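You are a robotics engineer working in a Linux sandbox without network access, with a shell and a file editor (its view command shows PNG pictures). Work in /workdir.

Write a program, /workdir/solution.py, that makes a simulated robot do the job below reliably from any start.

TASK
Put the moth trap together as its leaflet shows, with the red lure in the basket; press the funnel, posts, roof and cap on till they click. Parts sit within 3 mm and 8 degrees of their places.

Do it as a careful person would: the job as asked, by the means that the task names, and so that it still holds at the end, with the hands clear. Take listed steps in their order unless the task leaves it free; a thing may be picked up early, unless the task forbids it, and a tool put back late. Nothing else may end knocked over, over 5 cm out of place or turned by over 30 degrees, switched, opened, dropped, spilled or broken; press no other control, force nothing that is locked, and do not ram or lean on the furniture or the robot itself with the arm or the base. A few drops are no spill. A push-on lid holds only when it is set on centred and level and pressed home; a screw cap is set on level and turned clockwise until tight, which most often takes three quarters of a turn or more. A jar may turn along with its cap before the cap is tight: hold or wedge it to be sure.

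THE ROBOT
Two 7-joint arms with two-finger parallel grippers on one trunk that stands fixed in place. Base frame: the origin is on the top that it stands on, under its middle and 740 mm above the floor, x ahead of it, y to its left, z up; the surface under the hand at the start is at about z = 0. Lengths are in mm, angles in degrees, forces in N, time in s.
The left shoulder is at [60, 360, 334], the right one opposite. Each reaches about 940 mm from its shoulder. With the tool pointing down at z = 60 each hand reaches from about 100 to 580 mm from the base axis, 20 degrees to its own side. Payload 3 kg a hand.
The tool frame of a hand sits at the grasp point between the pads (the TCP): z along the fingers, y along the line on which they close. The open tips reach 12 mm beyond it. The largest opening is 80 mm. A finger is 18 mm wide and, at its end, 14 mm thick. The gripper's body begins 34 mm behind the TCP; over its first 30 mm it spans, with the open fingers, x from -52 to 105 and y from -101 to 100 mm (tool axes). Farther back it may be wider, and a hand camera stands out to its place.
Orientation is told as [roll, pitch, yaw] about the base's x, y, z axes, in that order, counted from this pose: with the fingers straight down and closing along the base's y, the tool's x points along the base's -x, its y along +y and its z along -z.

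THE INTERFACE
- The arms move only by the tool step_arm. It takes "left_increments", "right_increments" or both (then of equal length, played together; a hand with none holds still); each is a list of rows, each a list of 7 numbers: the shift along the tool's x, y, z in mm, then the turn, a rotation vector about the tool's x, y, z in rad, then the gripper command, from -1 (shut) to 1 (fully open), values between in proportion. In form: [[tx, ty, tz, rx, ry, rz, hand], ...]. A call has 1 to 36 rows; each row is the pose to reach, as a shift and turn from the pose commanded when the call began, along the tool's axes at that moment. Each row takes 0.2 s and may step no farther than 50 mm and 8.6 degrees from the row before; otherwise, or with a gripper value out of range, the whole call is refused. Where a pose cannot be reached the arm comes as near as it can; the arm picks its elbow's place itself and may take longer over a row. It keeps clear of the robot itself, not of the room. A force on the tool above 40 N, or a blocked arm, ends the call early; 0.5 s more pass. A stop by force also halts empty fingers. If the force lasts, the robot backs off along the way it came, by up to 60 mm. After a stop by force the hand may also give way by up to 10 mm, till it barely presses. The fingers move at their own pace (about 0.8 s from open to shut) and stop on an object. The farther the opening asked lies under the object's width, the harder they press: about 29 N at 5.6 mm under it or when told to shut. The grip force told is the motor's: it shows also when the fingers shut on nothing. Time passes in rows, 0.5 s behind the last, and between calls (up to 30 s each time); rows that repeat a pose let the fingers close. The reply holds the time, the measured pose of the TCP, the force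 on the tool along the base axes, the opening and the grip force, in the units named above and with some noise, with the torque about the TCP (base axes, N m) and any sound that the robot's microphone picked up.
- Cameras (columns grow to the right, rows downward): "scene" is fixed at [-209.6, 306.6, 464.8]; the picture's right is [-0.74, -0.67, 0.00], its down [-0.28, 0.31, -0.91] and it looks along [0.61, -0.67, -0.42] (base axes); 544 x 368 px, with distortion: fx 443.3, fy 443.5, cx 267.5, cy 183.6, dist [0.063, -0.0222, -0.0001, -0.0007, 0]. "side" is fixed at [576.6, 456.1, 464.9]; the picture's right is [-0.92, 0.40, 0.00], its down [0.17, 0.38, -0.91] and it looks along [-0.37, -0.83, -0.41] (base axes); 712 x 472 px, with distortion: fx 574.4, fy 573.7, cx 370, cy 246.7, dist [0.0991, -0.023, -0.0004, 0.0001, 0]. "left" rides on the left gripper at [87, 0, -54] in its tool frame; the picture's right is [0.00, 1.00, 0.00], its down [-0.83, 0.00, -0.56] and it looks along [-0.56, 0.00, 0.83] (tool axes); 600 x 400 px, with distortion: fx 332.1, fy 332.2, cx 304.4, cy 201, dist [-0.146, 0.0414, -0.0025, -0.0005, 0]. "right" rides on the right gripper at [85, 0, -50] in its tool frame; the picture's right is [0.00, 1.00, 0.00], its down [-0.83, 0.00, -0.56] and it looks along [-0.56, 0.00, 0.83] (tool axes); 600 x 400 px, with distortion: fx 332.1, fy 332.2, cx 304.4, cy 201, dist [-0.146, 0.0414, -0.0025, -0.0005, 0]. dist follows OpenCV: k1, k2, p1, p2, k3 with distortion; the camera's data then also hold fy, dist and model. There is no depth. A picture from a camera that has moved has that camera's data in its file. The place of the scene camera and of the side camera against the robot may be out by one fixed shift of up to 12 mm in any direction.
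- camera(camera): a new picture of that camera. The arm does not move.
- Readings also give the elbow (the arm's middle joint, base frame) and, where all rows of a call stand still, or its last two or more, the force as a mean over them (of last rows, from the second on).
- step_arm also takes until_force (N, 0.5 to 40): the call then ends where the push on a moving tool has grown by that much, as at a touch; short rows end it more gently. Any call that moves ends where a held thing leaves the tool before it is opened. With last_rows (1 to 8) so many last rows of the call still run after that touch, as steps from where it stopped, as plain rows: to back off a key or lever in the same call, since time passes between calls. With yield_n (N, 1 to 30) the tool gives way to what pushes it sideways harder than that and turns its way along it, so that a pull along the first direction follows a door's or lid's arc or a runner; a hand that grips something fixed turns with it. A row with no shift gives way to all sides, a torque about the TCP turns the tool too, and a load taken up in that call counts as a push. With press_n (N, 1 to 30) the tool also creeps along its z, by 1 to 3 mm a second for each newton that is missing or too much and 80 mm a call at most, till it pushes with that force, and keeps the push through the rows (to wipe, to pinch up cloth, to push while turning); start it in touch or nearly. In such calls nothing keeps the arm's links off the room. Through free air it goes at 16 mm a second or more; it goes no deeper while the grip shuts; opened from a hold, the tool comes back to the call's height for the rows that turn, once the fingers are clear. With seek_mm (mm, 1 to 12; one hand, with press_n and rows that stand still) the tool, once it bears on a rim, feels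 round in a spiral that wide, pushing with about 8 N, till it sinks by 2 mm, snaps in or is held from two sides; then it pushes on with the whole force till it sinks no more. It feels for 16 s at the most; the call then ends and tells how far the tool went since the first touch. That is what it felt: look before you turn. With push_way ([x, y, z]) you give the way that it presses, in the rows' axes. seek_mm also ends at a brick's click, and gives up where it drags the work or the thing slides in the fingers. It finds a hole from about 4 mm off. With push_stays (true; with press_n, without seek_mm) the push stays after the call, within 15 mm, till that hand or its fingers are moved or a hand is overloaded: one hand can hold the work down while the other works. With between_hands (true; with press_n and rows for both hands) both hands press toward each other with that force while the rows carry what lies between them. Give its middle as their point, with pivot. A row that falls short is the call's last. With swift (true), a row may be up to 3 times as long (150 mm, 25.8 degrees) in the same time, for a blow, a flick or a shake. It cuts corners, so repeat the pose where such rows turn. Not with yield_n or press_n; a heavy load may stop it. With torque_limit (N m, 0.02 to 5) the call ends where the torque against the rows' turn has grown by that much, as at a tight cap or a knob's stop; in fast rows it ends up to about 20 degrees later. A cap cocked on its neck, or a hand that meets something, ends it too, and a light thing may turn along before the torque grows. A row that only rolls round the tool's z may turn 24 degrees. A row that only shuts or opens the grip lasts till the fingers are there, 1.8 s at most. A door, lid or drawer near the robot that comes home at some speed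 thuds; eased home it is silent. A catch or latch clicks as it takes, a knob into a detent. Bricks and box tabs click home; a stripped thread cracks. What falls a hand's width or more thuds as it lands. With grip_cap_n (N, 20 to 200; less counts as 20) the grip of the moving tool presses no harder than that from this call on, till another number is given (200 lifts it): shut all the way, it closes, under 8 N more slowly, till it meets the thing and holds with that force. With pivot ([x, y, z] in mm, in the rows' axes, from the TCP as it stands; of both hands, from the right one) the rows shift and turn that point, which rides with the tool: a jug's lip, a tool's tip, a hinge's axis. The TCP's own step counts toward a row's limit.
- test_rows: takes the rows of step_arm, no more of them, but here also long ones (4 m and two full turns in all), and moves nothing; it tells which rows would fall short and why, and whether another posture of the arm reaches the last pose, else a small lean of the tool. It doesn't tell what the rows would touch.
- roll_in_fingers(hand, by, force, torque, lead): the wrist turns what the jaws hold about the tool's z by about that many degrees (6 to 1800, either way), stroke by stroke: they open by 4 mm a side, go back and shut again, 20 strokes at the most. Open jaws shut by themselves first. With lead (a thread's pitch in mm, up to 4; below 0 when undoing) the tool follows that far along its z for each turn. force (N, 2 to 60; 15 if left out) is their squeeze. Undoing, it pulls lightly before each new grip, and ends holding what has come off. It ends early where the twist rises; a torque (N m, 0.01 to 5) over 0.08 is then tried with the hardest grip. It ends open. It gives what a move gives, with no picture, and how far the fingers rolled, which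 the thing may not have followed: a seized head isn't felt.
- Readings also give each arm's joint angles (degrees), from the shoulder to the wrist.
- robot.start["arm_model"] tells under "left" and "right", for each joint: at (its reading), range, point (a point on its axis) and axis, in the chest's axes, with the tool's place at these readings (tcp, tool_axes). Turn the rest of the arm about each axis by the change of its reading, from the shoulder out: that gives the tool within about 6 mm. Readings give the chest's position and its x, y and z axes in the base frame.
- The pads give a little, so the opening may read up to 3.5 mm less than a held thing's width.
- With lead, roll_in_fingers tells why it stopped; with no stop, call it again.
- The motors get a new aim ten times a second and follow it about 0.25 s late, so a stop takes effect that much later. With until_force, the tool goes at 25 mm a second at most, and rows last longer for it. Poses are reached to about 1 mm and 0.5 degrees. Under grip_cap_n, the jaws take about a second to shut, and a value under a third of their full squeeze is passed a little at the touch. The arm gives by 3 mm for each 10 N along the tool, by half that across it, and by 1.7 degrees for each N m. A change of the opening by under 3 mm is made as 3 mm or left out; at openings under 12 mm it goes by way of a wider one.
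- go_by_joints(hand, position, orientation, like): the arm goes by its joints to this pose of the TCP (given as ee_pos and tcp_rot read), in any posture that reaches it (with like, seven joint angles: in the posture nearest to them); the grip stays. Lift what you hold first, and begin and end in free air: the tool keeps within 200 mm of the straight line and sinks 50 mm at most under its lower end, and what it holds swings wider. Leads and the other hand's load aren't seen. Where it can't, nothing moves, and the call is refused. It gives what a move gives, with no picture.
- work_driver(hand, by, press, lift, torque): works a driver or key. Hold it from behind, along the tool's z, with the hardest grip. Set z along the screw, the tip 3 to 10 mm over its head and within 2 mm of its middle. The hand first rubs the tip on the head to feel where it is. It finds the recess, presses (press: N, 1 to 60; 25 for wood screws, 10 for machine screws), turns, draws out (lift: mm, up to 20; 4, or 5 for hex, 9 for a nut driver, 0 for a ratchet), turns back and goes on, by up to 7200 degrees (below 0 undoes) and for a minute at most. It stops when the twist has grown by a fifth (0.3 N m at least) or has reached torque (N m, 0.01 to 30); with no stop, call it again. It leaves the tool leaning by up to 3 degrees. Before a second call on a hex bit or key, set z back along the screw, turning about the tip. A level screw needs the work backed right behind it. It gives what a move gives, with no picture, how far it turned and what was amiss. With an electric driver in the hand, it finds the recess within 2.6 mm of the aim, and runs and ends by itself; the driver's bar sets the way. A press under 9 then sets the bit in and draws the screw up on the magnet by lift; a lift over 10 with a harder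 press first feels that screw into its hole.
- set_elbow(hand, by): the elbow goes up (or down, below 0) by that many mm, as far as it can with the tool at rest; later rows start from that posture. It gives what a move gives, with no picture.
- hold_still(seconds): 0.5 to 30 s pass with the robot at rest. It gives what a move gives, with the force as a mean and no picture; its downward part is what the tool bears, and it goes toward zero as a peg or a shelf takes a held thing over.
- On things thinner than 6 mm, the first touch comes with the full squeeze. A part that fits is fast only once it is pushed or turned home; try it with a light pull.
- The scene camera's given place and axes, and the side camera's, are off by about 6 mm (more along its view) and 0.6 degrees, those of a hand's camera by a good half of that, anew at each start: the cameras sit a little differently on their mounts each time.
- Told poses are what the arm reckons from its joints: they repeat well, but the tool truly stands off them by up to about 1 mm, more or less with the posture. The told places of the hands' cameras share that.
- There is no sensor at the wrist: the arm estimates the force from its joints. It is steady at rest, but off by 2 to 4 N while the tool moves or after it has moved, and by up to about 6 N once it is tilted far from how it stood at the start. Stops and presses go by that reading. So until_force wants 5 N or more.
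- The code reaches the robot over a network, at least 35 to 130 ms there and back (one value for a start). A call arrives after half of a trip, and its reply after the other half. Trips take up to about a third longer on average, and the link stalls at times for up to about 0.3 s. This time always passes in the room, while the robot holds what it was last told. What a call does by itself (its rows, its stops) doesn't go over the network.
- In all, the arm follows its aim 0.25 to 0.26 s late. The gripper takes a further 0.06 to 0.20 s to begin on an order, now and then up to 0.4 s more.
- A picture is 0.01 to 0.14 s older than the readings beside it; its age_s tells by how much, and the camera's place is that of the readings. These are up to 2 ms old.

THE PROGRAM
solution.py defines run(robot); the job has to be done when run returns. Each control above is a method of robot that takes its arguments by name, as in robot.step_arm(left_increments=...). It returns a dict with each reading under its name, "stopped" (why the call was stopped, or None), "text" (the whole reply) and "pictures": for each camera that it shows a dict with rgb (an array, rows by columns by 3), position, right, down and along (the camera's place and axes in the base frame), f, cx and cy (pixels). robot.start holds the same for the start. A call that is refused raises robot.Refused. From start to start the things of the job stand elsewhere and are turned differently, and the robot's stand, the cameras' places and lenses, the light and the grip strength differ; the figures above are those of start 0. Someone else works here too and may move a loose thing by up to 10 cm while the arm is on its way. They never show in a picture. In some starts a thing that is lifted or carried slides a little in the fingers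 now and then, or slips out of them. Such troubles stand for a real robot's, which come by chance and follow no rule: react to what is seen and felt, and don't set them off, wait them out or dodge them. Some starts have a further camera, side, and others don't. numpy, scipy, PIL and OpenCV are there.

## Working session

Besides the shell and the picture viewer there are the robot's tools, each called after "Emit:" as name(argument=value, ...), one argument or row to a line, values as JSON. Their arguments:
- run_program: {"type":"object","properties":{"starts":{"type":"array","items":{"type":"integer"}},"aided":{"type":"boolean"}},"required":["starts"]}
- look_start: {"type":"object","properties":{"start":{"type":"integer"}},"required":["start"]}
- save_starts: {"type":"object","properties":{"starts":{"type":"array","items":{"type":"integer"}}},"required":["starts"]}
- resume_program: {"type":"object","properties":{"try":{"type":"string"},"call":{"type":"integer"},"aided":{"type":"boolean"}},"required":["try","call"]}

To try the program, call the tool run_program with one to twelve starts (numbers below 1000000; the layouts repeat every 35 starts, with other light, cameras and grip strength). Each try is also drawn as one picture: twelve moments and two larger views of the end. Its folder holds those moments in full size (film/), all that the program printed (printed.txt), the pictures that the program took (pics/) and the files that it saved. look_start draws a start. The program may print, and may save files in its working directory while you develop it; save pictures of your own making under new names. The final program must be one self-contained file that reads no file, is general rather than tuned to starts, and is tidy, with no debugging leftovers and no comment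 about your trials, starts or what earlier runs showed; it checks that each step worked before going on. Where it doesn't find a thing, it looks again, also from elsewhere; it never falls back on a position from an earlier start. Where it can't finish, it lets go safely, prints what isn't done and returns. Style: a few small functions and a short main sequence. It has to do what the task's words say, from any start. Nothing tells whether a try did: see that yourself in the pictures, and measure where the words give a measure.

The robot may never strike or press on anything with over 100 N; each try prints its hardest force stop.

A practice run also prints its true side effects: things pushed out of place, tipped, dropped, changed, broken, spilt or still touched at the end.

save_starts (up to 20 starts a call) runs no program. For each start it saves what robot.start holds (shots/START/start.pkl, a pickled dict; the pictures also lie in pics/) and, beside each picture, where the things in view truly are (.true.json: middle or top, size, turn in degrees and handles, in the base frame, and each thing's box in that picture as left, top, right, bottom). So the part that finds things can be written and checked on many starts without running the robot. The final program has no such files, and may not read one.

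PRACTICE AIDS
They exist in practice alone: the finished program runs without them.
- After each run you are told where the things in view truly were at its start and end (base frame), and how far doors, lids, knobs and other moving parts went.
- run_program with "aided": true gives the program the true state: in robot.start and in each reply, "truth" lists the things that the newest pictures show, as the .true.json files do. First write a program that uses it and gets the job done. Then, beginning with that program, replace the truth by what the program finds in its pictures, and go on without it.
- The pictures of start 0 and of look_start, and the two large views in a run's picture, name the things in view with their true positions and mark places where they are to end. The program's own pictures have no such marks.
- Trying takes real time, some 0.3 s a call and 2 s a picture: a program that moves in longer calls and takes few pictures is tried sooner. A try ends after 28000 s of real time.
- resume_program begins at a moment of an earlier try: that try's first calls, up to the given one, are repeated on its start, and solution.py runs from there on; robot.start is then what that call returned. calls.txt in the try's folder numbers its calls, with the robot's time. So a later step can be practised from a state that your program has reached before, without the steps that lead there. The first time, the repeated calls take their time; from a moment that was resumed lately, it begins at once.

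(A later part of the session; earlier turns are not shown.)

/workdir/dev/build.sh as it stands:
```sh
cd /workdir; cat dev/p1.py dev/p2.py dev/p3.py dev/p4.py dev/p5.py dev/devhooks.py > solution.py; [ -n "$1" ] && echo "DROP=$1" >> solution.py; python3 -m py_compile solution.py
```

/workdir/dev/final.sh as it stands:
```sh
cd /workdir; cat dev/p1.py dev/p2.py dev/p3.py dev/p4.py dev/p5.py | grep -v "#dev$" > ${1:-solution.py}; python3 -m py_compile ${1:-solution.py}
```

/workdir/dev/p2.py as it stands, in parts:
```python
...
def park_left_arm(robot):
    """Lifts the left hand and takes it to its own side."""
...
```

Emit:
run_program(
  starts=[223,224,225,226,227,228,229,230,231,232,233,234],
  aided=false,
)

```text
start 223: the program ran to its end; ended at 309 s after 205 calls; force stops 0; side effects: none; picture: runs/024_start223/film.png
truly, at the start (base frame, mm): trap bucket middle [337.0, -145.0, 43.0], turned -86.0 degrees; lure basket middle [462.0, -187.0, 22.0], turned 179.0 degrees; red lure middle [396.0, -223.0, 16.0], turned 83.0 degrees; trap funnel middle [184.0, -33.0, 22.0], turned -97.0 degrees; roof post middle [288.0, -250.0, 39.0], turned -90.0 degrees; roof post middle [340.0, -250.0, 39.0], turned -90.0 degrees; trap roof middle [398.0, 9.0, 9.0], turned -80.0 degrees; basket cap middle [433.0, -330.0, 13.0], turned -64.0 degrees; leaflet middle [615.0, -150.0, 133.0], turned -90.0 degrees; cracked barrel middle [329.0, 185.0, 58.0], turned -90.0 degrees; leaflet middle [613.0, 370.0, 133.0], turned -90.0 degrees
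truly, at the end (base frame, mm): trap bucket middle [308.0, -114.0, 43.0], turned -85.0 degrees; lure basket middle [309.0, -114.0, 155.0], turned -153.0 degrees; red lure middle [309.0, -114.0, 154.0], turned 114.0 degrees; trap funnel middle [308.0, -114.0, 81.0], turned -151.0 degrees; roof post middle [268.0, -137.0, 124.0], turned -48.0 degrees; roof post middle [348.0, -92.0, 124.0], turned -57.0 degrees; trap roof middle [308.0, -114.0, 155.0], turned -151.0 degrees; basket cap middle [309.0, -114.0, 180.0], turned -20.0 degrees; dosing cup middle [354.0, 370.0, 185.0], turned -90.0 degrees; lock ring middle [354.0, 370.0, 159.0], turned -90.0 degrees; leaflet middle [615.0, -150.0, 133.0], turned -90.0 degrees; hand sprayer middle [354.0, 369.0, 79.0], turned -90.0 degrees; leaflet middle [613.0, 370.0, 133.0], turned -90.0 degrees
The trap is together.

start 224: the program ran to its end; ended at 317 s after 205 calls; force stops 1, the hardest at 40 N; side effects: none; picture: runs/024_start224/film.png
truly, at the start (base frame, mm): trap bucket middle [294.0, -440.0, 43.0], turned -44.0 degrees; lure basket middle [195.0, -224.0, 22.0], turned 14.0 degrees; red lure middle [443.0, -271.0, 16.0], turned -26.0 degrees; trap funnel middle [227.0, -9.0, 22.0], turned 102.0 degrees; roof post middle [288.0, -300.0, 39.0], turned -90.0 degrees; roof post middle [340.0, -300.0, 39.0], turned -90.0 degrees; trap roof middle [434.0, -50.0, 9.0], turned -90.0 degrees; basket cap middle [413.0, -159.0, 13.0], turned -50.0 degrees; leaflet middle [615.0, -200.0, 133.0], turned -90.0 degrees; cracked barrel middle [329.0, 135.0, 58.0], turned -90.0 degrees; leaflet middle [613.0, 320.0, 133.0], turned -90.0 degrees; dosing cup middle [354.0, 320.0, 185.0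], turned -90.0 degrees; lock ring middle [354.0, 320.0, 159.0], turned -90.0 degrees
truly, at the end (base frame, mm): trap bucket middle [391.0, -417.0, 43.0], turned -28.0 degrees; lure basket middle [392.0, -417.0, 155.0], turned 87.0 degrees; red lure middle [391.0, -417.0, 154.0], turned -1.0 degrees; trap funnel middle [391.0, -417.0, 81.0], turned 28.0 degrees; roof post middle [351.0, -438.0, 124.0], turned -94.0 degrees; roof post middle [432.0, -396.0, 124.0], turned -63.0 degrees; trap roof middle [391.0, -417.0, 155.0], turned -152.0 degrees; basket cap middle [392.0, -417.0, 180.0], turned -20.0 degrees; leaflet middle [615.0, -200.0, 133.0], turned -90.0 degrees
The trap is together.

start 225: the program ran to its end; ended at 358 s after 213 calls; force stops 0; side effects: none; picture: runs/024_start225/film.png
truly, at the start (base frame, mm): trap bucket middle [309.0, -150.0, 43.0], turned 175.0 degrees; lure basket middle [209.0, -174.0, 22.0], turned -115.0 degrees; red lure middle [417.0, -293.0, 16.0], turned 118.0 degrees; trap funnel middle [228.0, 67.0, 22.0], turned 91.0 degrees; roof post middle [288.0, -250.0, 39.0], turned -90.0 degrees; roof post middle [340.0, -250.0, 39.0], turned -90.0 degrees; trap roof middle [414.0, 8.0, 9.0], turned -85.0 degrees; basket cap middle [467.0, -212.0, 13.0], turned -106.0 degrees; leaflet middle [615.0, -150.0, 133.0], turned -90.0 degrees; cracked barrel middle [329.0, 185.0, 58.0], turned -90.0 degrees; leaflet middle [613.0, 370.0, 133.0], turned -90.0 degrees
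truly, at the end (base frame, mm): trap bucket middle [384.0, -122.0, 43.0], turned -176.0 degrees; lure basket middle [384.0, -121.0, 155.0], turned -76.0 degrees; red lure middle [383.0, -122.0, 154.0], turned 161.0 degrees; trap funnel middle [384.0, -122.0, 81.0], turned 37.0 degrees; roof post middle [347.0, -149.0, 124.0], turned -39.0 degrees; roof post middle [420.0, -94.0, 124.0], turned -57.0 degrees; trap roof middle [384.0, -122.0, 155.0], turned -143.0 degrees; basket cap middle [384.0, -121.0, 180.0], turned -73.0 degrees; dosing cup middle [354.0, 370.0, 185.0], turned -90.0 degrees; lock ring middle [354.0, 370.0, 159.0], turned -90.0 degrees; hand sprayer middle [354.0, 369.0, 79.0], turned -90.0 degrees; leaflet middle [615.0, -150.0, 133.0], turned -90.0 degrees; leaflet middle [613.0, 370.0, 133.0], turned -90.0 degrees
The trap is together.

start 226: the program ran to its end; ended at 311 s after 218 calls; force stops 0; side effects: none; picture: runs/024_start226/film.png
truly, at the start (base frame, mm): trap bucket middle [426.0, -153.0, 43.0], turned 172.0 degrees; lure basket middle [229.0, -184.0, 22.0], turned 31.0 degrees; red lure middle [262.0, -333.0, 16.0], turned 172.0 degrees; trap funnel middle [230.0, -63.0, 22.0], turned -155.0 degrees; roof post middle [288.0, -250.0, 39.0], turned -90.0 degrees; roof post middle [340.0, -250.0, 39.0], turned -90.0 degrees; trap roof middle [419.0, 3.0, 9.0], turned -88.0 degrees; basket cap middle [371.0, -352.0, 13.0], turned -55.0 degrees; leaflet middle [615.0, -150.0, 133.0], turned -90.0 degrees; cracked barrel middle [329.0, 185.0, 58.0], turned -90.0 degrees; dosing cup middle [354.0, 370.0, 185.0], turned -90.0 degrees; lock ring middle [354.0, 370.0, 159.0], turned -90.0 degrees
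truly, at the end (base frame, mm): trap bucket middle [356.0, -171.0, 43.0], turned 172.0 degrees; lure basket middle [356.0, -170.0, 155.0], turned 44.0 degrees; red lure middle [355.0, -171.0, 154.0], turned -173.0 degrees; trap funnel middle [356.0, -171.0, 81.0], turned 15.0 degrees; roof post middle [311.0, -183.0, 124.0], turned -90.0 degrees; roof post middle [400.0, -159.0, 124.0], turned -67.0 degrees; trap roof middle [356.0, -171.0, 155.0], turned -165.0 degrees; basket cap middle [356.0, -170.0, 180.0], turned -42.0 degrees; dosing cup middle [354.0, 370.0, 185.0], turned -90.0 degrees; lock ring middle [354.0, 370.0, 159.0], turned -90.0 degrees; hand sprayer middle [354.0, 369.0, 79.0], turned -90.0 degrees; leaflet middle [615.0, -150.0, 133.0], turned -90.0 degrees; leaflet middle [613.0, 370.0, 133.0], turned -90.0 degrees
Again, as the part slipped out of the fingers
The trap is together.

start 227: the program ran to its end; ended at 301 s after 206 calls; force stops 1, the hardest at 40 N; side effects: none; picture: runs/024_start227/film.png
truly, at the start (base frame, mm): trap bucket middle [211.0, -136.0, 43.0], turned -66.0 degrees; lure basket middle [289.0, -320.0, 22.0], turned -94.0 degrees; red lure middle [361.0, -166.0, 16.0], turned -173.0 degrees; trap funnel middle [125.0, 20.0, 22.0], turned -87.0 degrees; roof post middle [238.0, -250.0, 39.0], turned -90.0 degrees; roof post middle [290.0, -250.0, 39.0], turned -90.0 degrees; trap roof middle [366.0, -67.0, 9.0], turned -92.0 degrees; basket cap middle [375.0, -305.0, 13.0], turned -99.0 degrees; leaflet middle [565.0, -149.0, 133.0], turned -90.0 degrees
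truly, at the end (base frame, mm): trap bucket middle [221.0, -79.0, 43.0], turned -82.0 degrees; lure basket middle [221.0, -78.0, 155.0], turned -59.0 degrees; red lure middle [220.0, -79.0, 154.0], turned -128.0 degrees; trap funnel middle [221.0, -79.0, 81.0], turned -135.0 degrees; roof post middle [188.0, -111.0, 124.0], turned -78.0 degrees; roof post middle [253.0, -47.0, 124.0], turned -49.0 degrees; trap roof middle [221.0, -79.0, 155.0], turned 45.0 degrees; basket cap middle [221.0, -78.0, 180.0], turned -54.0 degrees; dosing cup middle [304.0, 370.0, 185.0], turned -90.0 degrees; leaflet middle [565.0, -149.0, 133.0], turned -90.0 degrees; lock ring middle [304.0, 370.0, 159.0], turned -90.0 degrees; hand sprayer middle [304.0, 369.0, 79.0], turned -90.0 degrees; leaflet middle [563.0, 370.0, 133.0], turned -90.0 degrees
The trap is together.

start 228: the program ran to its end; ended at 380 s after 230 calls; force stops 0; side effects: none; picture: runs/024_start228/film.png
truly, at the start (base frame, mm): trap bucket middle [318.0, -191.0, 43.0], turned -93.0 degrees; lure basket middle [344.0, -397.0, 22.0], turned 165.0 degrees; red lure middle [226.0, -259.0, 16.0], turned 156.0 degrees; trap funnel middle [204.0, -11.0, 22.0], turned -44.0 degrees; roof post middle [288.0, -300.0, 39.0], turned -90.0 degrees; roof post middle [340.0, -300.0, 39.0], turned -90.0 degrees; trap roof middle [402.0, -46.0, 9.0], turned -95.0 degrees; basket cap middle [441.0, -198.0, 13.0], turned -36.0 degrees; leaflet middle [615.0, -200.0, 133.0], turned -90.0 degrees; cracked barrel middle [329.0, 135.0, 58.0], turned -90.0 degrees; dosing cup middle [354.0, 320.0, 185.0], turned -90.0 degrees; lock ring middle [354.0, 320.0, 159.0], turned -90.0 degrees;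 leaflet middle [613.0, 320.0, 133.0], turned -90.0 degrees; hand sprayer middle [354.0, 319.0, 79.0], turned -90.0 degrees
truly, at the end (base frame, mm): trap bucket middle [300.0, -91.0, 43.0], turned -66.0 degrees; lure basket middle [301.0, -91.0, 155.0], turned -167.0 degrees; red lure middle [301.0, -91.0, 154.0], turned 134.0 degrees; trap funnel middle [300.0, -91.0, 81.0], turned -154.0 degrees; roof post middle [341.0, -71.0, 124.0], turned -70.0 degrees; roof post middle [259.0, -111.0, 124.0], turned -31.0 degrees; trap roof middle [300.0, -91.0, 155.0], turned -154.0 degrees; basket cap middle [301.0, -91.0, 180.0], turned -10.0 degrees; dosing cup middle [354.0, 320.0, 185.0], turned -90.0 degrees; lock ring middle [354.0, 320.0, 159.0], turned -90.0 degrees; leaflet middle [615.0, -200.0, 133.0], turned -90.0 degrees; hand sprayer middle [354.0, 319.0, 79.0], turned -90.0 degrees
Again, as a move was refused
The trap is together.

start 229: the program ran to its end; ended at 363 s after 231 calls; force stops 0; side effects: none; picture: runs/024_start229/film.png
truly, at the start (base frame, mm): trap bucket middle [412.0, -377.0, 43.0], turned -97.0 degrees; lure basket middle [207.0, -369.0, 22.0], turned -160.0 degrees; red lure middle [371.0, -74.0, 16.0], turned -119.0 degrees; trap funnel middle [273.0, -135.0, 22.0], turned 102.0 degrees; roof post middle [288.0, -250.0, 39.0], turned -90.0 degrees; roof post middle [340.0, -250.0, 39.0], turned -90.0 degrees; trap roof middle [370.0, 41.0, 9.0], turned 84.0 degrees; basket cap middle [456.0, -85.0, 13.0], turned 179.0 degrees; leaflet middle [615.0, -150.0, 133.0], turned -90.0 degrees; cracked barrel middle [329.0, 185.0, 58.0], turned -90.0 degrees
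truly, at the end (base frame, mm): trap bucket middle [220.0, 6.0, 43.0], turned -33.0 degrees; lure basket middle [220.0, 6.0, 155.0], turned -169.0 degrees; red lure middle [220.0, 6.0, 154.0], turned -57.0 degrees; trap funnel middle [220.0, 6.0, 81.0], turned 65.0 degrees; roof post middle [200.0, -36.0, 124.0], turned -30.0 degrees; roof post middle [239.0, 47.0, 124.0], turned 56.0 degrees; trap roof middle [220.0, 6.0, 155.0], turned 65.0 degrees; basket cap middle [220.0, 6.0, 180.0], turned -149.0 degrees; dosing cup middle [354.0, 370.0, 185.0], turned -90.0 degrees; lock ring middle [354.0, 370.0, 159.0], turned -90.0 degrees; leaflet middle [615.0, -150.0, 133.0], turned -90.0 degrees; hand sprayer middle [354.0, 369.0, 79.0], turned -90.0 degrees; leaflet middle [613.0, 370.0, 133.0], turned -90.0 degrees
The trap is together.

start 230: the program ran to its end; ended at 463 s after 295 calls; force stops 0; side effects: none; picture: runs/024_start230/film.png
truly, at the start (base frame, mm): trap bucket middle [339.0, -357.0, 43.0], turned -104.0 degrees; lure basket middle [228.0, -165.0, 22.0], turned 40.0 degrees; red lure middle [162.0, -121.0, 16.0], turned -11.0 degrees; trap funnel middle [386.0, 39.0, 22.0], turned 44.0 degrees; roof post middle [288.0, -250.0, 39.0], turned -90.0 degrees; roof post middle [340.0, -250.0, 39.0], turned -90.0 degrees; trap roof middle [367.0, -141.0, 9.0], turned -173.0 degrees; basket cap middle [223.0, -65.0, 13.0], turned 47.0 degrees; leaflet middle [613.0, -130.0, 133.0], turned -89.0 degrees; cracked barrel middle [329.0, 185.0, 58.0], turned -90.0 degrees
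truly, at the end (base frame, mm): trap bucket middle [401.0, -362.0, 43.0], turned -73.0 degrees; lure basket middle [401.0, -361.0, 155.0], turned -3.0 degrees; red lure middle [402.0, -362.0, 154.0], turned -79.0 degrees; trap funnel middle [401.0, -362.0, 81.0], turned 164.0 degrees; roof post middle [445.0, -374.0, 124.0], turned -36.0 degrees; roof post middle [356.0, -349.0, 124.0], turned 150.0 degrees; trap roof middle [401.0, -362.0, 155.0], turned 165.0 degrees; basket cap middle [401.0, -361.0, 180.0], turned -15.0 degrees; dosing cup middle [354.0, 370.0, 185.0], turned -90.0 degrees; leaflet middle [613.0, -130.0, 133.0], turned -89.0 degrees; leaflet middle [613.0, 370.0, 133.0], turned -90.0 degrees
Again, as the part slipped out of the fingers
Again, as the fingers do not get round the second post
The trap is together.

start 231: the program ran to its end; ended at 288 s after 203 calls; force stops 0; side effects: none; picture: runs/024_start231/film.png
truly, at the start (base frame, mm): trap bucket middle [372.0, -400.0, 43.0], turned 93.0 degrees; lure basket middle [426.0, -274.0, 22.0], turned 76.0 degrees; red lure middle [376.0, -296.0, 16.0], turned 116.0 degrees; trap funnel middle [129.0, -39.0, 22.0], turned -103.0 degrees; roof post middle [288.0, -250.0, 39.0], turned -90.0 degrees; roof post middle [340.0, -250.0, 39.0], turned -90.0 degrees; trap roof middle [401.0, 1.0, 9.0], turned -71.0 degrees; basket cap middle [245.0, -322.0, 13.0], turned -172.0 degrees; leaflet middle [608.0, -198.0, 133.0], turned -91.0 degrees; cracked barrel middle [329.0, 185.0, 58.0], turned -90.0 degrees
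truly, at the end (base frame, mm): trap bucket middle [292.0, -114.0, 43.0], turned 140.0 degrees; lure basket middle [293.0, -113.0, 155.0], turned 125.0 degrees; red lure middle [291.0, -113.0, 154.0], turned 170.0 degrees; trap funnel middle [292.0, -114.0, 81.0], turned -133.0 degrees; roof post middle [261.0, -148.0, 124.0], turned -41.0 degrees; roof post middle [324.0, -80.0, 124.0], turned -41.0 degrees; trap roof middle [292.0, -114.0, 155.0], turned -133.0 degrees; basket cap middle [293.0, -113.0, 180.0], turned 130.0 degrees; dosing cup middle [354.0, 370.0, 185.0], turned -90.0 degrees; lock ring middle [354.0, 370.0, 159.0], turned -90.0 degrees; leaflet middle [608.0, -198.0, 133.0], turned -91.0 degrees; hand sprayer middle [354.0, 369.0, 79.0], turned -90.0 degrees; leaflet middle [613.0, 370.0, 133.0], turned -90.0 degrees
The trap is together.

start 232: the program ran to its end; ended at 419 s after 279 calls; force stops 0; side effects: none; picture: runs/024_start232/film.png
truly, at the start (base frame, mm): trap bucket middle [426.0, -231.0, 43.0], turned -173.0 degrees; lure basket middle [218.0, -218.0, 22.0], turned -117.0 degrees; red lure middle [190.0, -160.0, 16.0], turned -21.0 degrees; trap funnel middle [277.0, -118.0, 22.0], turned -179.0 degrees; roof post middle [288.0, -250.0, 39.0], turned -90.0 degrees; roof post middle [340.0, -250.0, 39.0], turned -90.0 degrees; trap roof middle [434.0, 0.0, 9.0], turned -90.0 degrees; basket cap middle [211.0, -281.0, 13.0], turned 101.0 degrees; leaflet middle [615.0, -150.0, 133.0], turned -90.0 degrees; cracked barrel middle [329.0, 185.0, 58.0], turned -90.0 degrees
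truly, at the end (base frame, mm): trap bucket middle [417.0, -379.0, 43.0], turned 143.0 degrees; lure basket middle [418.0, -379.0, 155.0], turned -149.0 degrees; red lure middle [417.0, -378.0, 154.0], turned 35.0 degrees; trap funnel middle [417.0, -379.0, 81.0], turned 138.0 degrees; roof post middle [383.0, -348.0, 124.0], turned -134.0 degrees; roof post middle [452.0, -410.0, 124.0], turned -121.0 degrees; trap roof middle [417.0, -379.0, 155.0], turned 138.0 degrees; basket cap middle [418.0, -379.0, 180.0], turned 71.0 degrees; dosing cup middle [354.0, 370.0, 185.0], turned -90.0 degrees; lock ring middle [354.0, 370.0, 159.0], turned -90.0 degrees; hand sprayer middle [354.0, 369.0, 79.0], turned -90.0 degrees; leaflet middle [615.0, -150.0, 133.0], turned -90.0 degrees; leaflet middle [613.0, 370.0, 133.0], turned -90.0 degrees
Again, as the part slipped out of the fingers
Again, as the part slipped out of the fingers
The trap is together.

start 233: the program ran to its end; ended at 356 s after 224 calls; force stops 0; side effects: none; picture: runs/024_start233/film.png
truly, at the start (base frame, mm): trap bucket middle [259.0, -380.0, 43.0], turned 64.0 degrees; lure basket middle [345.0, -130.0, 22.0], turned -139.0 degrees; red lure middle [418.0, -300.0, 16.0], turned -106.0 degrees; trap funnel middle [155.0, -25.0, 22.0], turned 159.0 degrees; roof post middle [288.0, -250.0, 39.0], turned -90.0 degrees; roof post middle [340.0, -250.0, 39.0], turned -90.0 degrees; trap roof middle [394.0, 0.0, 9.0], turned -65.0 degrees; basket cap middle [291.0, -199.0, 13.0], turned 8.0 degrees; leaflet middle [619.0, -165.0, 133.0], turned -89.0 degrees; cracked barrel middle [329.0, 185.0, 58.0], turned -90.0 degrees
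truly, at the end (base frame, mm): trap bucket middle [367.0, -405.0, 43.0], turned 70.0 degrees; lure basket middle [367.0, -406.0, 155.0], turned -179.0 degrees; red lure middle [367.0, -405.0, 154.0], turned -144.0 degrees; trap funnel middle [367.0, -405.0, 81.0], turned 140.0 degrees; roof post middle [402.0, -435.0, 124.0], turned -87.0 degrees; roof post middle [331.0, -375.0, 124.0], turned -75.0 degrees; trap roof middle [367.0, -405.0, 155.0], turned 140.0 degrees; basket cap middle [367.0, -406.0, 180.0], turned -32.0 degrees; dosing cup middle [354.0, 370.0, 185.0], turned -90.0 degrees; hand sprayer middle [354.0, 369.0, 79.0], turned -90.0 degrees; leaflet middle [619.0, -165.0, 133.0], turned -89.0 degrees; leaflet middle [613.0, 370.0, 133.0], turned -90.0 degrees
The trap is together.

start 234: the program ran to its end; ended at 312 s after 208 calls; force stops 0; side effects: none; picture: runs/024_start234/film.png
truly, at the start (base frame, mm): trap bucket middle [214.0, -136.0, 43.0], turned 147.0 degrees; lure basket middle [426.0, -241.0, 22.0], turned -72.0 degrees; red lure middle [461.0, -374.0, 16.0], turned -12.0 degrees; trap funnel middle [191.0, 18.0, 22.0], turned -9.0 degrees; roof post middle [288.0, -250.0, 39.0], turned -90.0 degrees; roof post middle [340.0, -250.0, 39.0], turned -90.0 degrees; trap roof middle [418.0, -80.0, 9.0], turned -85.0 degrees; basket cap middle [305.0, -375.0, 13.0], turned -19.0 degrees; leaflet middle [616.0, -139.0, 133.0], turned -89.0 degrees; cracked barrel middle [329.0, 185.0, 58.0], turned -90.0 degrees
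truly, at the end (base frame, mm): trap bucket middle [264.0, -103.0, 43.0], turned 163.0 degrees; lure basket middle [264.0, -104.0, 155.0], turned -42.0 degrees; red lure middle [263.0, -105.0, 154.0], turned 65.0 degrees; trap funnel middle [264.0, -103.0, 81.0], turned 62.0 degrees; roof post middle [285.0, -63.0, 124.0], turned -30.0 degrees; roof post middle [242.0, -144.0, 124.0], turned -42.0 degrees; trap roof middle [264.0, -103.0, 155.0], turned -118.0 degrees; basket cap middle [264.0, -104.0, 180.0], turned 30.0 degrees; dosing cup middle [354.0, 370.0, 185.0], turned -90.0 degrees; lock ring middle [354.0, 370.0, 159.0], turned -90.0 degrees; hand sprayer middle [354.0, 369.0, 79.0], turned -90.0 degrees; leaflet middle [616.0, -139.0, 133.0], turned -89.0 degrees; leaflet middle [613.0, 370.0, 133.0], turned -90.0 degrees
The trap is together.
```

```bash
cd /workdir; ls runs/024_start228 runs/024_start228/pics | head -20; wc -l runs/024_start228/calls.txt; grep -n -i "refus" runs/024_start228/calls.txt | cut -c1-400; head -5 runs/024_start228/calls.txt | cut -c1-300
```

```text
runs/024_start228:
calls.txt
film
film.png
pics
printed.txt
solution.py

runs/024_start228/pics:
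000_left.json
000_left.png
000_right.json
000_right.png
000_scene.json
000_scene.png
000_side.json
000_side.png
007_right.json
007_right.png
010_right.json
229 runs/024_start228/calls.txt
1 1.6 s step_arm
2 5.2 s step_arm
3 6.0 s step_arm
4 7.6 s go_by_joints
5 9.2 s go_by_joints
```

View /workdir/runs/024_start230/film.png

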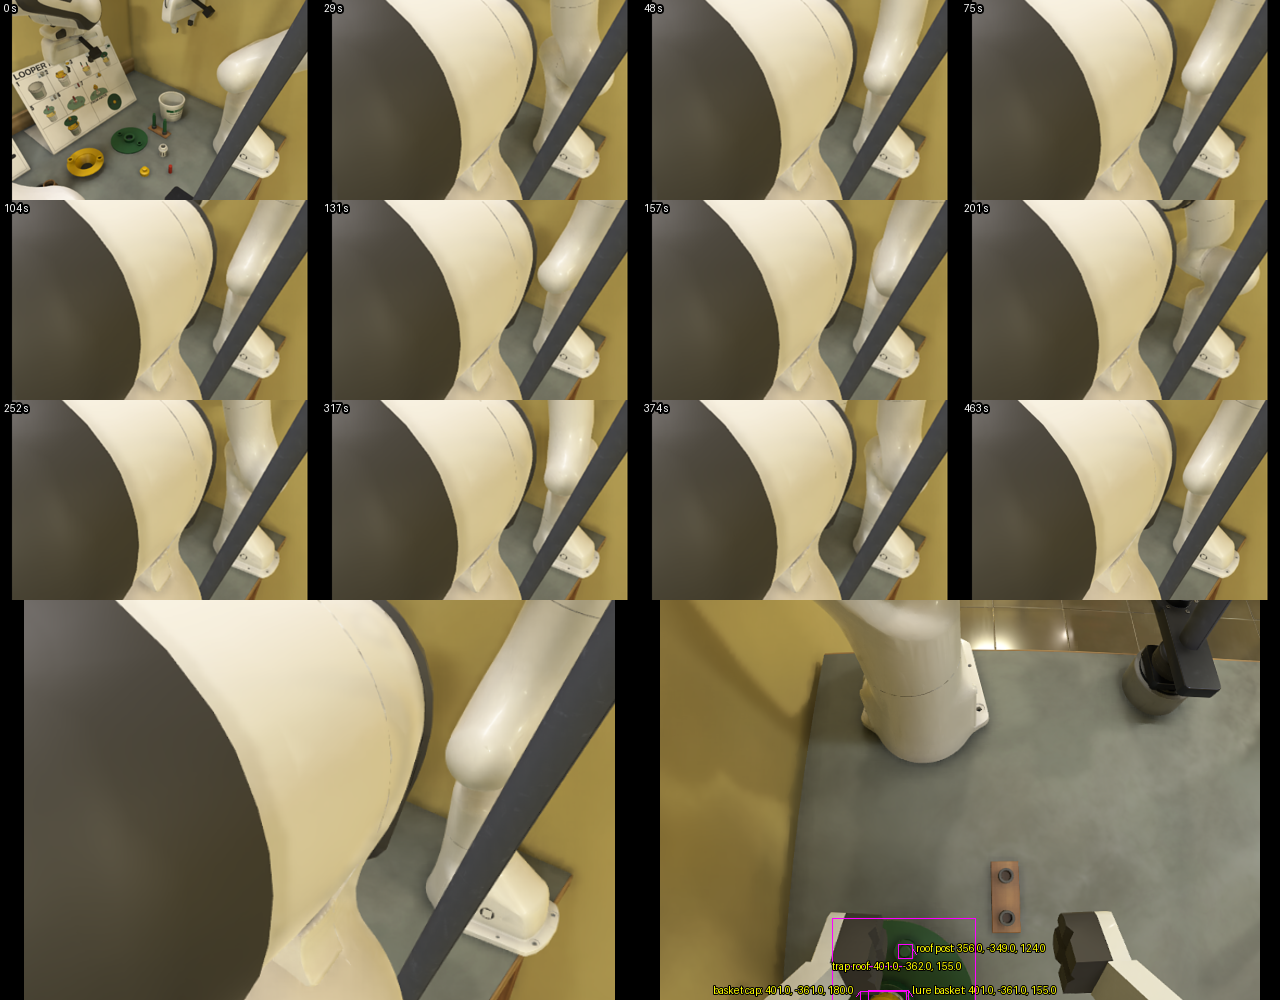

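```bash
cd /workdir; cat dev/p1.py dev/p2.py > solution.py; cat >> solution.py <<'EOF'

def run(robot):
    print("start", robot.start["left_ee_pos"], robot.start["left_elbow"], {k: np.round(v["position"]) for k, v in robot.start["pictures"].items() if k in ("scene", "side")})
    park_left_arm(robot)
    r = robot.hold_still(seconds=0.5)
    print("parked", r["left_elbow"], r["left_joint angles"])
    r = robot.set_elbow(hand="left", by=300)
    print("raised", r["left_elbow"], r["left_joint angles"], r["left_ee_pos"], r["stopped"])
EOF
```

```text
(no output)
```

Emit:
run_program(
  starts=[230,221,224],
  aided=true,
)

```text
start 230: the program ran to its end; ended at 7 s after 4 calls; force stops 0; side effects: none; picture: runs/025_start230/film.png
truly, at the start (base frame, mm): trap bucket middle [339.0, -357.0, 43.0], turned -104.0 degrees; lure basket middle [228.0, -165.0, 22.0], turned 40.0 degrees; red lure middle [162.0, -121.0, 16.0], turned -11.0 degrees; trap funnel middle [386.0, 39.0, 22.0], turned 44.0 degrees; roof post middle [288.0, -250.0, 39.0], turned -90.0 degrees; roof post middle [340.0, -250.0, 39.0], turned -90.0 degrees; trap roof middle [367.0, -141.0, 9.0], turned -173.0 degrees; basket cap middle [223.0, -65.0, 13.0], turned 47.0 degrees; leaflet middle [613.0, -130.0, 133.0], turned -89.0 degrees; cracked barrel middle [329.0, 185.0, 58.0], turned -90.0 degrees
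truly, at the end (base frame, mm): trap bucket middle [339.0, -357.0, 43.0], turned -104.0 degrees; lure basket middle [228.0, -165.0, 22.0], turned 40.0 degrees; red lure middle [162.0, -121.0, 16.0], turned -11.0 degrees; trap funnel middle [386.0, 39.0, 22.0], turned 44.0 degrees; roof post middle [288.0, -250.0, 39.0], turned -90.0 degrees; roof post middle [340.0, -250.0, 39.0], turned -90.0 degrees; trap roof middle [367.0, -141.0, 9.0], turned -173.0 degrees; basket cap middle [223.0, -65.0, 13.0], turned 47.0 degrees; dosing cup middle [354.0, 370.0, 185.0], turned -90.0 degrees; leaflet middle [613.0, 370.0, 133.0], turned -90.0 degrees
start [511.4, -81.5, 293.0] [260.9, 316.9, 588.0] {'scene': array([-174.,  345.,  706.]), 'side': array([356., 616., 410.])}
parked [-58.9, 258.9, 621.0] [-30.5, -42.1, 18.7, 132.7, 12.5, 87.9, -16.8]
raised [-68.0, 292.9, 627.0] [-20.7, -40.4, 12.2, 133.0, 7.9, 86.8, -11.7] [400.3, 378.9, 480.5] None

start 221: the program ran to its end; ended at 6 s after 4 calls; force stops 0; side effects: none; picture: runs/025_start221/film.png
truly, at the start (base frame, mm): trap bucket middle [169.0, -180.0, 43.0], turned 86.0 degrees; lure basket middle [361.0, -399.0, 22.0], turned 114.0 degrees; red lure middle [341.0, -342.0, 16.0], turned -146.0 degrees; trap funnel middle [182.0, -47.0, 22.0], turned -90.0 degrees; roof post middle [288.0, -250.0, 39.0], turned -90.0 degrees; roof post middle [340.0, -250.0, 39.0], turned -90.0 degrees; trap roof middle [353.0, -41.0, 9.0], turned -93.0 degrees; basket cap middle [395.0, -209.0, 13.0], turned -29.0 degrees; leaflet middle [615.0, -150.0, 133.0], turned -90.0 degrees; cracked barrel middle [329.0, 185.0, 58.0], turned -90.0 degrees
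truly, at the end (base frame, mm): trap bucket middle [169.0, -180.0, 43.0], turned 86.0 degrees; lure basket middle [361.0, -399.0, 22.0], turned 114.0 degrees; red lure middle [341.0, -342.0, 16.0], turned -146.0 degrees; trap funnel middle [182.0, -47.0, 22.0], turned -90.0 degrees; roof post middle [288.0, -250.0, 39.0], turned -90.0 degrees; roof post middle [340.0, -250.0, 39.0], turned -90.0 degrees; trap roof middle [353.0, -41.0, 9.0], turned -93.0 degrees; basket cap middle [395.0, -209.0, 13.0], turned -29.0 degrees; leaflet middle [615.0, -150.0, 133.0], turned -90.0 degrees; leaflet middle [613.0, 370.0, 133.0], turned -90.0 degrees
start [483.5, -47.0, 363.4] [163.1, 304.0, 639.0] {'scene': array([-109.,  301.,  764.]), 'side': array([502., 528., 450.])}
parked [-71.1, 310.2, 629.0] [-15.7, -39.9, 8.7, 133.2, 5.6, 86.3, -9.2]
raised [-71.9, 310.0, 629.0] [-15.7, -39.9, 8.7, 133.2, 5.6, 86.3, -9.2] [400.0, 379.5, 479.4] None

start 224: the program ran to its end; ended at 7 s after 4 calls; force stops 0; side effects: none; picture: runs/025_start224/film.png
truly, at the start (base frame, mm): trap bucket middle [294.0, -440.0, 43.0], turned -44.0 degrees; lure basket middle [195.0, -224.0, 22.0], turned 14.0 degrees; red lure middle [443.0, -271.0, 16.0], turned -26.0 degrees; trap funnel middle [227.0, -9.0, 22.0], turned 102.0 degrees; roof post middle [288.0, -300.0, 39.0], turned -90.0 degrees; roof post middle [340.0, -300.0, 39.0], turned -90.0 degrees; trap roof middle [434.0, -50.0, 9.0], turned -90.0 degrees; basket cap middle [413.0, -159.0, 13.0], turned -50.0 degrees; leaflet middle [615.0, -200.0, 133.0], turned -90.0 degrees; cracked barrel middle [329.0, 135.0, 58.0], turned -90.0 degrees; leaflet middle [613.0, 320.0, 133.0], turned -90.0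 degrees; dosing cup middle [354.0, 320.0, 185.0], turned -90.0 degrees; lock ring middle [354.0, 320.0, 159.0], turned -90.0 degrees
truly, at the end (base frame, mm): trap bucket middle [294.0, -440.0, 43.0], turned -44.0 degrees; lure basket middle [195.0, -224.0, 22.0], turned 14.0 degrees; red lure middle [443.0, -271.0, 16.0], turned -26.0 degrees; trap funnel middle [227.0, -9.0, 22.0], turned 102.0 degrees; roof post middle [288.0, -300.0, 39.0], turned -90.0 degrees; roof post middle [340.0, -300.0, 39.0], turned -90.0 degrees; trap roof middle [434.0, -50.0, 9.0], turned -90.0 degrees; basket cap middle [413.0, -159.0, 13.0], turned -50.0 degrees; dosing cup middle [354.0, 320.0, 185.0], turned -90.0 degrees; lock ring middle [354.0, 320.0, 159.0], turned -90.0 degrees; hand sprayer middle [354.0, 319.0, 79.0], turned -90.0 degrees
start [557.2, -51.8, 295.8] [204.1, 253.0, 607.1] {'scene': array([-497.,  627., 1206.]), 'side': array([-236.,  329.,  381.])}
parked [-73.9, 418.8, 626.0] [16.2, -40.7, -13.5, 133.0, -8.8, 86.9, 6.4]
raised [-76.0, 358.0, 631.2] [-1.4, -39.2, -1.3, 133.2, -0.8, 86.1, -2.3] [400.5, 378.7, 479.7] None
```

```bash
cd /workdir; sh dev/build.sh
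```

```text
(no output)
```

Emit:
run_program(
  starts=[228,230],
  aided=true,
)

```text
start 228: the program ran to its end; ended at 310 s after 207 calls; force stops 0; side effects: none; picture: runs/026_start228/film.png
truly, at the start (base frame, mm): trap bucket middle [318.0, -191.0, 43.0], turned -93.0 degrees; lure basket middle [344.0, -397.0, 22.0], turned 165.0 degrees; red lure middle [226.0, -259.0, 16.0], turned 156.0 degrees; trap funnel middle [204.0, -11.0, 22.0], turned -44.0 degrees; roof post middle [288.0, -300.0, 39.0], turned -90.0 degrees; roof post middle [340.0, -300.0, 39.0], turned -90.0 degrees; trap roof middle [402.0, -46.0, 9.0], turned -95.0 degrees; basket cap middle [441.0, -198.0, 13.0], turned -36.0 degrees; leaflet middle [615.0, -200.0, 133.0], turned -90.0 degrees; cracked barrel middle [329.0, 135.0, 58.0], turned -90.0 degrees; dosing cup middle [354.0, 320.0, 185.0], turned -90.0 degrees; lock ring middle [354.0, 320.0, 159.0], turned -90.0 degrees; leaflet middle [613.0, 320.0, 133.0], turned -90.0 degrees; hand sprayer middle [354.0, 319.0, 79.0], turned -90.0 degrees
truly, at the end (base frame, mm): trap bucket middle [281.0, -93.0, 43.0], turned -57.0 degrees; lure basket middle [281.0, -93.0, 155.0], turned -145.0 degrees; red lure middle [281.0, -92.0, 154.0], turned 128.0 degrees; trap funnel middle [281.0, -93.0, 81.0], turned -147.0 degrees; roof post middle [242.0, -118.0, 124.0], turned -42.0 degrees; roof post middle [319.0, -68.0, 124.0], turned -56.0 degrees; trap roof middle [281.0, -93.0, 155.0], turned -147.0 degrees; basket cap middle [281.0, -93.0, 180.0], turned -13.0 degrees; dosing cup middle [354.0, 320.0, 185.0], turned -90.0 degrees; lock ring middle [354.0, 320.0, 159.0], turned -90.0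 degrees; leaflet middle [615.0, -200.0, 133.0], turned -90.0 degrees; hand sprayer middle [354.0, 319.0, 79.0], turned -90.0 degrees
The trap is together.

start 230: the program ran to its end; ended at 312 s after 216 calls; force stops 0; side effects: none; picture: runs/026_start230/film.png
truly, at the start (base frame, mm): trap bucket middle [339.0, -357.0, 43.0], turned -104.0 degrees; lure basket middle [228.0, -165.0, 22.0], turned 40.0 degrees; red lure middle [162.0, -121.0, 16.0], turned -11.0 degrees; trap funnel middle [386.0, 39.0, 22.0], turned 44.0 degrees; roof post middle [288.0, -250.0, 39.0], turned -90.0 degrees; roof post middle [340.0, -250.0, 39.0], turned -90.0 degrees; trap roof middle [367.0, -141.0, 9.0], turned -173.0 degrees; basket cap middle [223.0, -65.0, 13.0], turned 47.0 degrees; leaflet middle [613.0, -130.0, 133.0], turned -89.0 degrees; cracked barrel middle [329.0, 185.0, 58.0], turned -90.0 degrees
truly, at the end (base frame, mm): trap bucket middle [402.0, -360.0, 43.0], turned -76.0 degrees; lure basket middle [403.0, -360.0, 155.0], turned -9.0 degrees; red lure middle [401.0, -360.0, 154.0], turned -84.0 degrees; trap funnel middle [402.0, -360.0, 81.0], turned 168.0 degrees; roof post middle [447.0, -370.0, 124.0], turned -150.0 degrees; roof post middle [357.0, -350.0, 124.0], turned 162.0 degrees; trap roof middle [402.0, -360.0, 155.0], turned 167.0 degrees; basket cap middle [403.0, -360.0, 180.0], turned -15.0 degrees; dosing cup middle [354.0, 370.0, 185.0], turned -90.0 degrees; leaflet middle [613.0, 370.0, 133.0], turned -90.0 degrees
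Again, as the part slipped out of the fingers
The trap is together.
```

```bash
cd /workdir; sh dev/final.sh; cmp solution.py dev/final_v1.py; awk '{printf "%s:%s:%s ", $1,$2,substr($4,1,1)} END{print ""}' runs/024_start228/calls.txt | fold -w 220; grep -n "refused\|strayed" runs/026_start228/log.txt | cut -c1-200; grep -n "=====\|plan" runs/026_start228/log.txt | cut -c1-200; ls runs/024_start228/pics | grep right.png | tr '\n' ' '
```

```text
1:1.6:s 2:5.2:s 3:6.0:s 4:7.6:g 5:9.2:g 6:9.3:c 7:10.7:g 8:10.8:c 9:12.1:g 10:12.2:c 11:13.7:g 12:13.8:c 13:15.2:g 14:15.3:c 15:16.9:g 16:17.0:c 17:29.5:s 18:35.8:g 19:37.6:g 20:37.7:c 21:40.0:s 22:40.1:c 23:42.1:s 24:43
.2:s 25:43.4:c 26:45.8:s 27:47.2:g 28:47.3:c 29:49.8:s 30:52.0:s 31:53.6:s 32:55.4:s 33:55.5:c 34:57.1:s 35:59.9:g 36:60.0:c 37:64.2:s 38:64.3:c 39:66.5:s 40:67.7:s 41:67.8:c 42:70.4:s 43:72.2:g 44:74.1:g 45:74.2:c 46:75
.9:s 47:76.9:s 48:77.0:c 49:78.5:s 50:78.6:c 51:83.2:s 52:84.4:s 53:86.0:s 54:86.2:c 55:88.0:s 56:89.8:g 57:89.9:c 58:92.7:s 59:94.5:s 60:97.3:s 61:99.1:s 62:100.8:s 63:106.3:g 64:109.5:g 65:109.6:c 66:111.9:s 67:112.0:c
 68:114.2:s 69:115.3:s 70:115.5:c 71:117.8:s 72:120.0:g 73:121.1:g 74:121.2:c 75:123.7:s 76:124.7:s 77:124.8:c 78:126.3:s 79:126.4:c 80:129.4:s 81:132.2:s 82:135.0:s 83:136.5:s 84:138.3:s 85:138.4:c 86:139.8:s 87:143.2:g
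 88:144.7:g 89:144.8:c 90:147.1:s 91:147.2:c 92:149.4:s 93:150.5:s 94:150.6:c 95:153.0:s 96:154.9:g 97:155.9:g 98:156.0:c 99:157.4:s 100:158.4:s 101:158.5:c 102:159.9:s 103:160.0:c 104:162.2:s 105:180.4:s 106:183.2:s 107
:186.0:s 108:187.5:s 109:189.3:s 110:189.4:c 111:191.1:s 112:193.8:g 113:195.2:g 114:195.3:c 115:199.5:s 116:199.6:c 117:201.8:s 118:203.0:s 119:203.1:c 120:205.8:s 121:207.6:g 122:209.1:g 123:209.2:c 124:210.9:s 125:211
.9:s 126:212.0:c 127:213.8:s 128:213.9:c 129:216.2:s 130:230.4:s 131:232.6:s 132:233.6:g 133:233.7:c 134:235.5:s 135:236.5:s 136:236.6:c 137:238.3:s 138:238.4:c 139:241.9:s 140:244.7:s 141:247.5:s 142:249.0:s 143:250.8:s
 144:250.9:c 145:252.4:s 146:256.3:g 147:257.7:g 148:257.9:c 149:260.1:s 150:260.3:c 151:262.3:s 152:263.5:s 153:263.6:c 154:266.0:s 155:267.7:g 156:269.2:g 157:269.4:c 158:271.0:s 159:272.0:s 160:272.1:c 161:273.7:s 162
:274.1:c 163:276.4:s 164:279.2:s 165:282.0:s 166:284.9:s 167:287.7:s 168:290.5:s 169:291.9:s 170:293.8:s 171:293.9:c 172:295.8:s 173:300.5:g 174:300.6:c 175:301.1:c 176:303.5:s 177:305.3:s 178:308.1:s 179:310.9:s 180:313
.7:s 181:315.4:g 182:316.9:g 183:317.0:c 184:318.9:s 185:322.4:g 186:324.0:g 187:324.1:c 188:326.3:s 189:326.4:c 190:328.4:s 191:329.8:s 192:329.9:c 193:332.2:s 194:334.7:g 195:336.2:g 196:336.3:c 197:337.7:s 198:338.7:s
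 199:338.8:c 200:340.2:s 201:340.3:c 202:343.5:s 203:344.7:s 204:346.3:s 205:346.4:c 206:347.8:s 207:351.4:g 208:352.6:g 209:352.7:c 210:354.9:s 211:355.0:c 212:357.2:s 213:358.4:s 214:358.5:c 215:360.9:s 216:362.3:g 217
:363.8:g 218:363.9:c 219:365.5:s 220:366.5:s 221:366.6:c 222:368.1:s 223:368.2:c 224:371.0:s 225:373.9:s 226:375.3:s 227:377.1:s 228:377.2:c 229:379.7:g 
26:===== bucket
29:   plan 14.0 [-24.1  43.   77.6  -3.1  11.7  29.9] [ 41.  -9.  -0. 163.   4.  37.   9.] ('stop', array([279., -98.,   0.]), 0)
53:===== funnel
55:   plan 11.0 [ 46.    0.   43.3   0.    0.  -70. ] [ 74.   5.  -0. 157.   0.  18.   8.] False
100:===== first post
102:   plan 16.0 [ 1.2  0.3 52.6 -3.1 23.9 14.8] [ 12.  -3.   0. 160.  -1.  47.  -1.] False
141:===== second post
143:   plan 19.0 [ 1.7  0.5 53.  -4.7 35.8 14.5] [ 15.  -2.   0. 161.  -2.  57.  -1.] False
184:===== roof
186:   plan 7.0 [  0.    0.   17.3   0.    0.  150. ] [  42.   17.   -0.  144.    0.   19. -190.] False
226:===== basket
228:   plan 14.0 [  1.2  -0.   50.3  37.4  -0.  176.1] [  -7.   -2.    0.  160.   -3.   45. -183.] False
268:===== red lure
270:   plan 45.0 [  1.5  -0.9  32.    9.4  35.2 -29. ] [-43. -12.  63. 173.  49.  53.   4.] False
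307:===== cap
309:   plan 6.0 [ 0.   0.  14.5  0.   0.   0. ] [ 23.  13.   0. 153.  -0.  14.  25.] False
000_right.png 007_right.png 010_right.png 012_right.png 014_right.png 016_right.png 019_right.png 025_right.png 027_right.png 031_right.png 035_right.png 041_right.png 045_right.png 047_right.png 051_right.png 056_right.png 059_right.png 062_right.png 067_right.png 071_right.png 081_right.png 084_right.png 087_right.png 092_right.png 096_right.png 098_right.png 105_right.png 110_right.png 112_right.png 116_right.png 121_right.png 124_right.png 126_right.png 134_right.png 139_right.png 141_right.png 145_right.png 149_right.png 152_right.png 155_right.png 161_right.png 164_right.png 166_right.png 173_right.png 178_right.png 180_right.png 183_right.png 187_right.png 191_right.png 193_right.png 203_right.png 206_right.png 207_right.png 216_right.png 221_right.png 223_right.png 226_right.png 230_right.png 233_right.png 236_right.png 240_right.png 244_right.png 246_right.png 250_right.png 254_right.png 257_right.png 259_right.png 264_right.png 
```

```bash
cd /workdir; awk '{printf "%s:%s:%s ", $1,$2,substr($4,1,1)} END{print ""}' runs/024_start230/calls.txt | cut -d' ' -f85-200 | fold -w 220; python3 - <<'EOF'
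import glob,cv2,numpy as np
fs=sorted(glob.glob('/workdir/runs/024_start230/pics/*_right.png'))[1:]
cams=[l.split()[0] for l in open('/workdir/runs/024_start230/calls.txt') if 'camera' in l]
print(len(fs),len(cams))
sel=[(f,c) for f,c in zip(fs,cams) if 88<int(c)<185]
print(len(sel))
ims=[]
for f,c in sel:
    im=cv2.resize(cv2.imread(f),(255,170)); cv2.putText(im,c,(3,18),0,.6,(0,255,255),2); ims.append(im)
while len(ims)%6: ims.append(ims[0]*0)
cv2.imwrite('/workdir/v/a.png',np.vstack([np.hstack(ims[i:i+6]) for i in range(0,len(ims),6)]))
EOF
```

```text
85:133.3:c 86:134.6:s 87:137.9:g 88:139.5:g 89:139.6:c 90:141.8:s 91:141.8:c 92:143.8:s 93:144.7:s 94:144.8:c 95:147.1:s 96:148.4:g 97:149.6:s 98:151.3:s 99:151.4:c 100:157.2:s 101:159.3:g 102:159.3:c 103:162.4:s 104:164
.6:g 105:164.6:c 106:168.0:s 107:168.1:c 108:170.3:s 109:171.9:s 110:173.4:s 111:175.8:g 112:177.2:g 113:177.3:c 114:181.0:s 115:181.1:c 116:183.2:s 117:184.8:s 118:186.4:s 119:189.3:g 120:191.2:g 121:193.0:g 122:193.0:c
 123:196.8:s 124:196.8:c 125:199.2:s 126:200.7:s 127:202.3:s 128:204.8:g 129:204.9:c 130:208.8:s 131:208.9:c 132:211.3:s 133:212.8:s 134:214.4:s 135:217.6:g 136:219.5:g 137:221.2:g 138:221.3:c 139:225.0:s 140:225.1:c 141
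:227.2:s 142:228.7:s 143:230.4:s 144:232.5:g 145:233.9:g 146:233.9:c 147:237.7:s 148:237.8:c 149:240.1:s 150:241.6:s 151:243.2:s 152:245.3:g 153:245.4:c 154:249.2:s 155:249.3:c 156:251.5:s 157:253.1:s 158:254.7:g 159:256
.2:g 160:256.3:c 161:262.7:s 162:266.5:g 163:269.7:g 164:269.8:c 165:273.3:s 166:273.4:c 167:275.5:s 168:276.6:s 169:276.7:c 170:279.1:s 171:281.6:g 172:281.6:c 173:284.0:s 174:286.2:s 175:287.4:s 176:289.1:s 177:289.2:c
 178:290.9:s 179:296.2:g 180:296.2:c 181:299.7:s 182:299.8:c 183:301.6:s 184:302.8:s 185:302.8:c 186:305.2:s 187:309.9:g 188:312.7:g 189:312.7:c 190:314.1:s 191:315.1:s 192:315.1:c 193:316.5:s 194:316.6:c 195:319.7:s 196
:322.4:s 197:325.2:s 198:326.7:s 199:328.2:s 200:328.3:c
86 86
27
```

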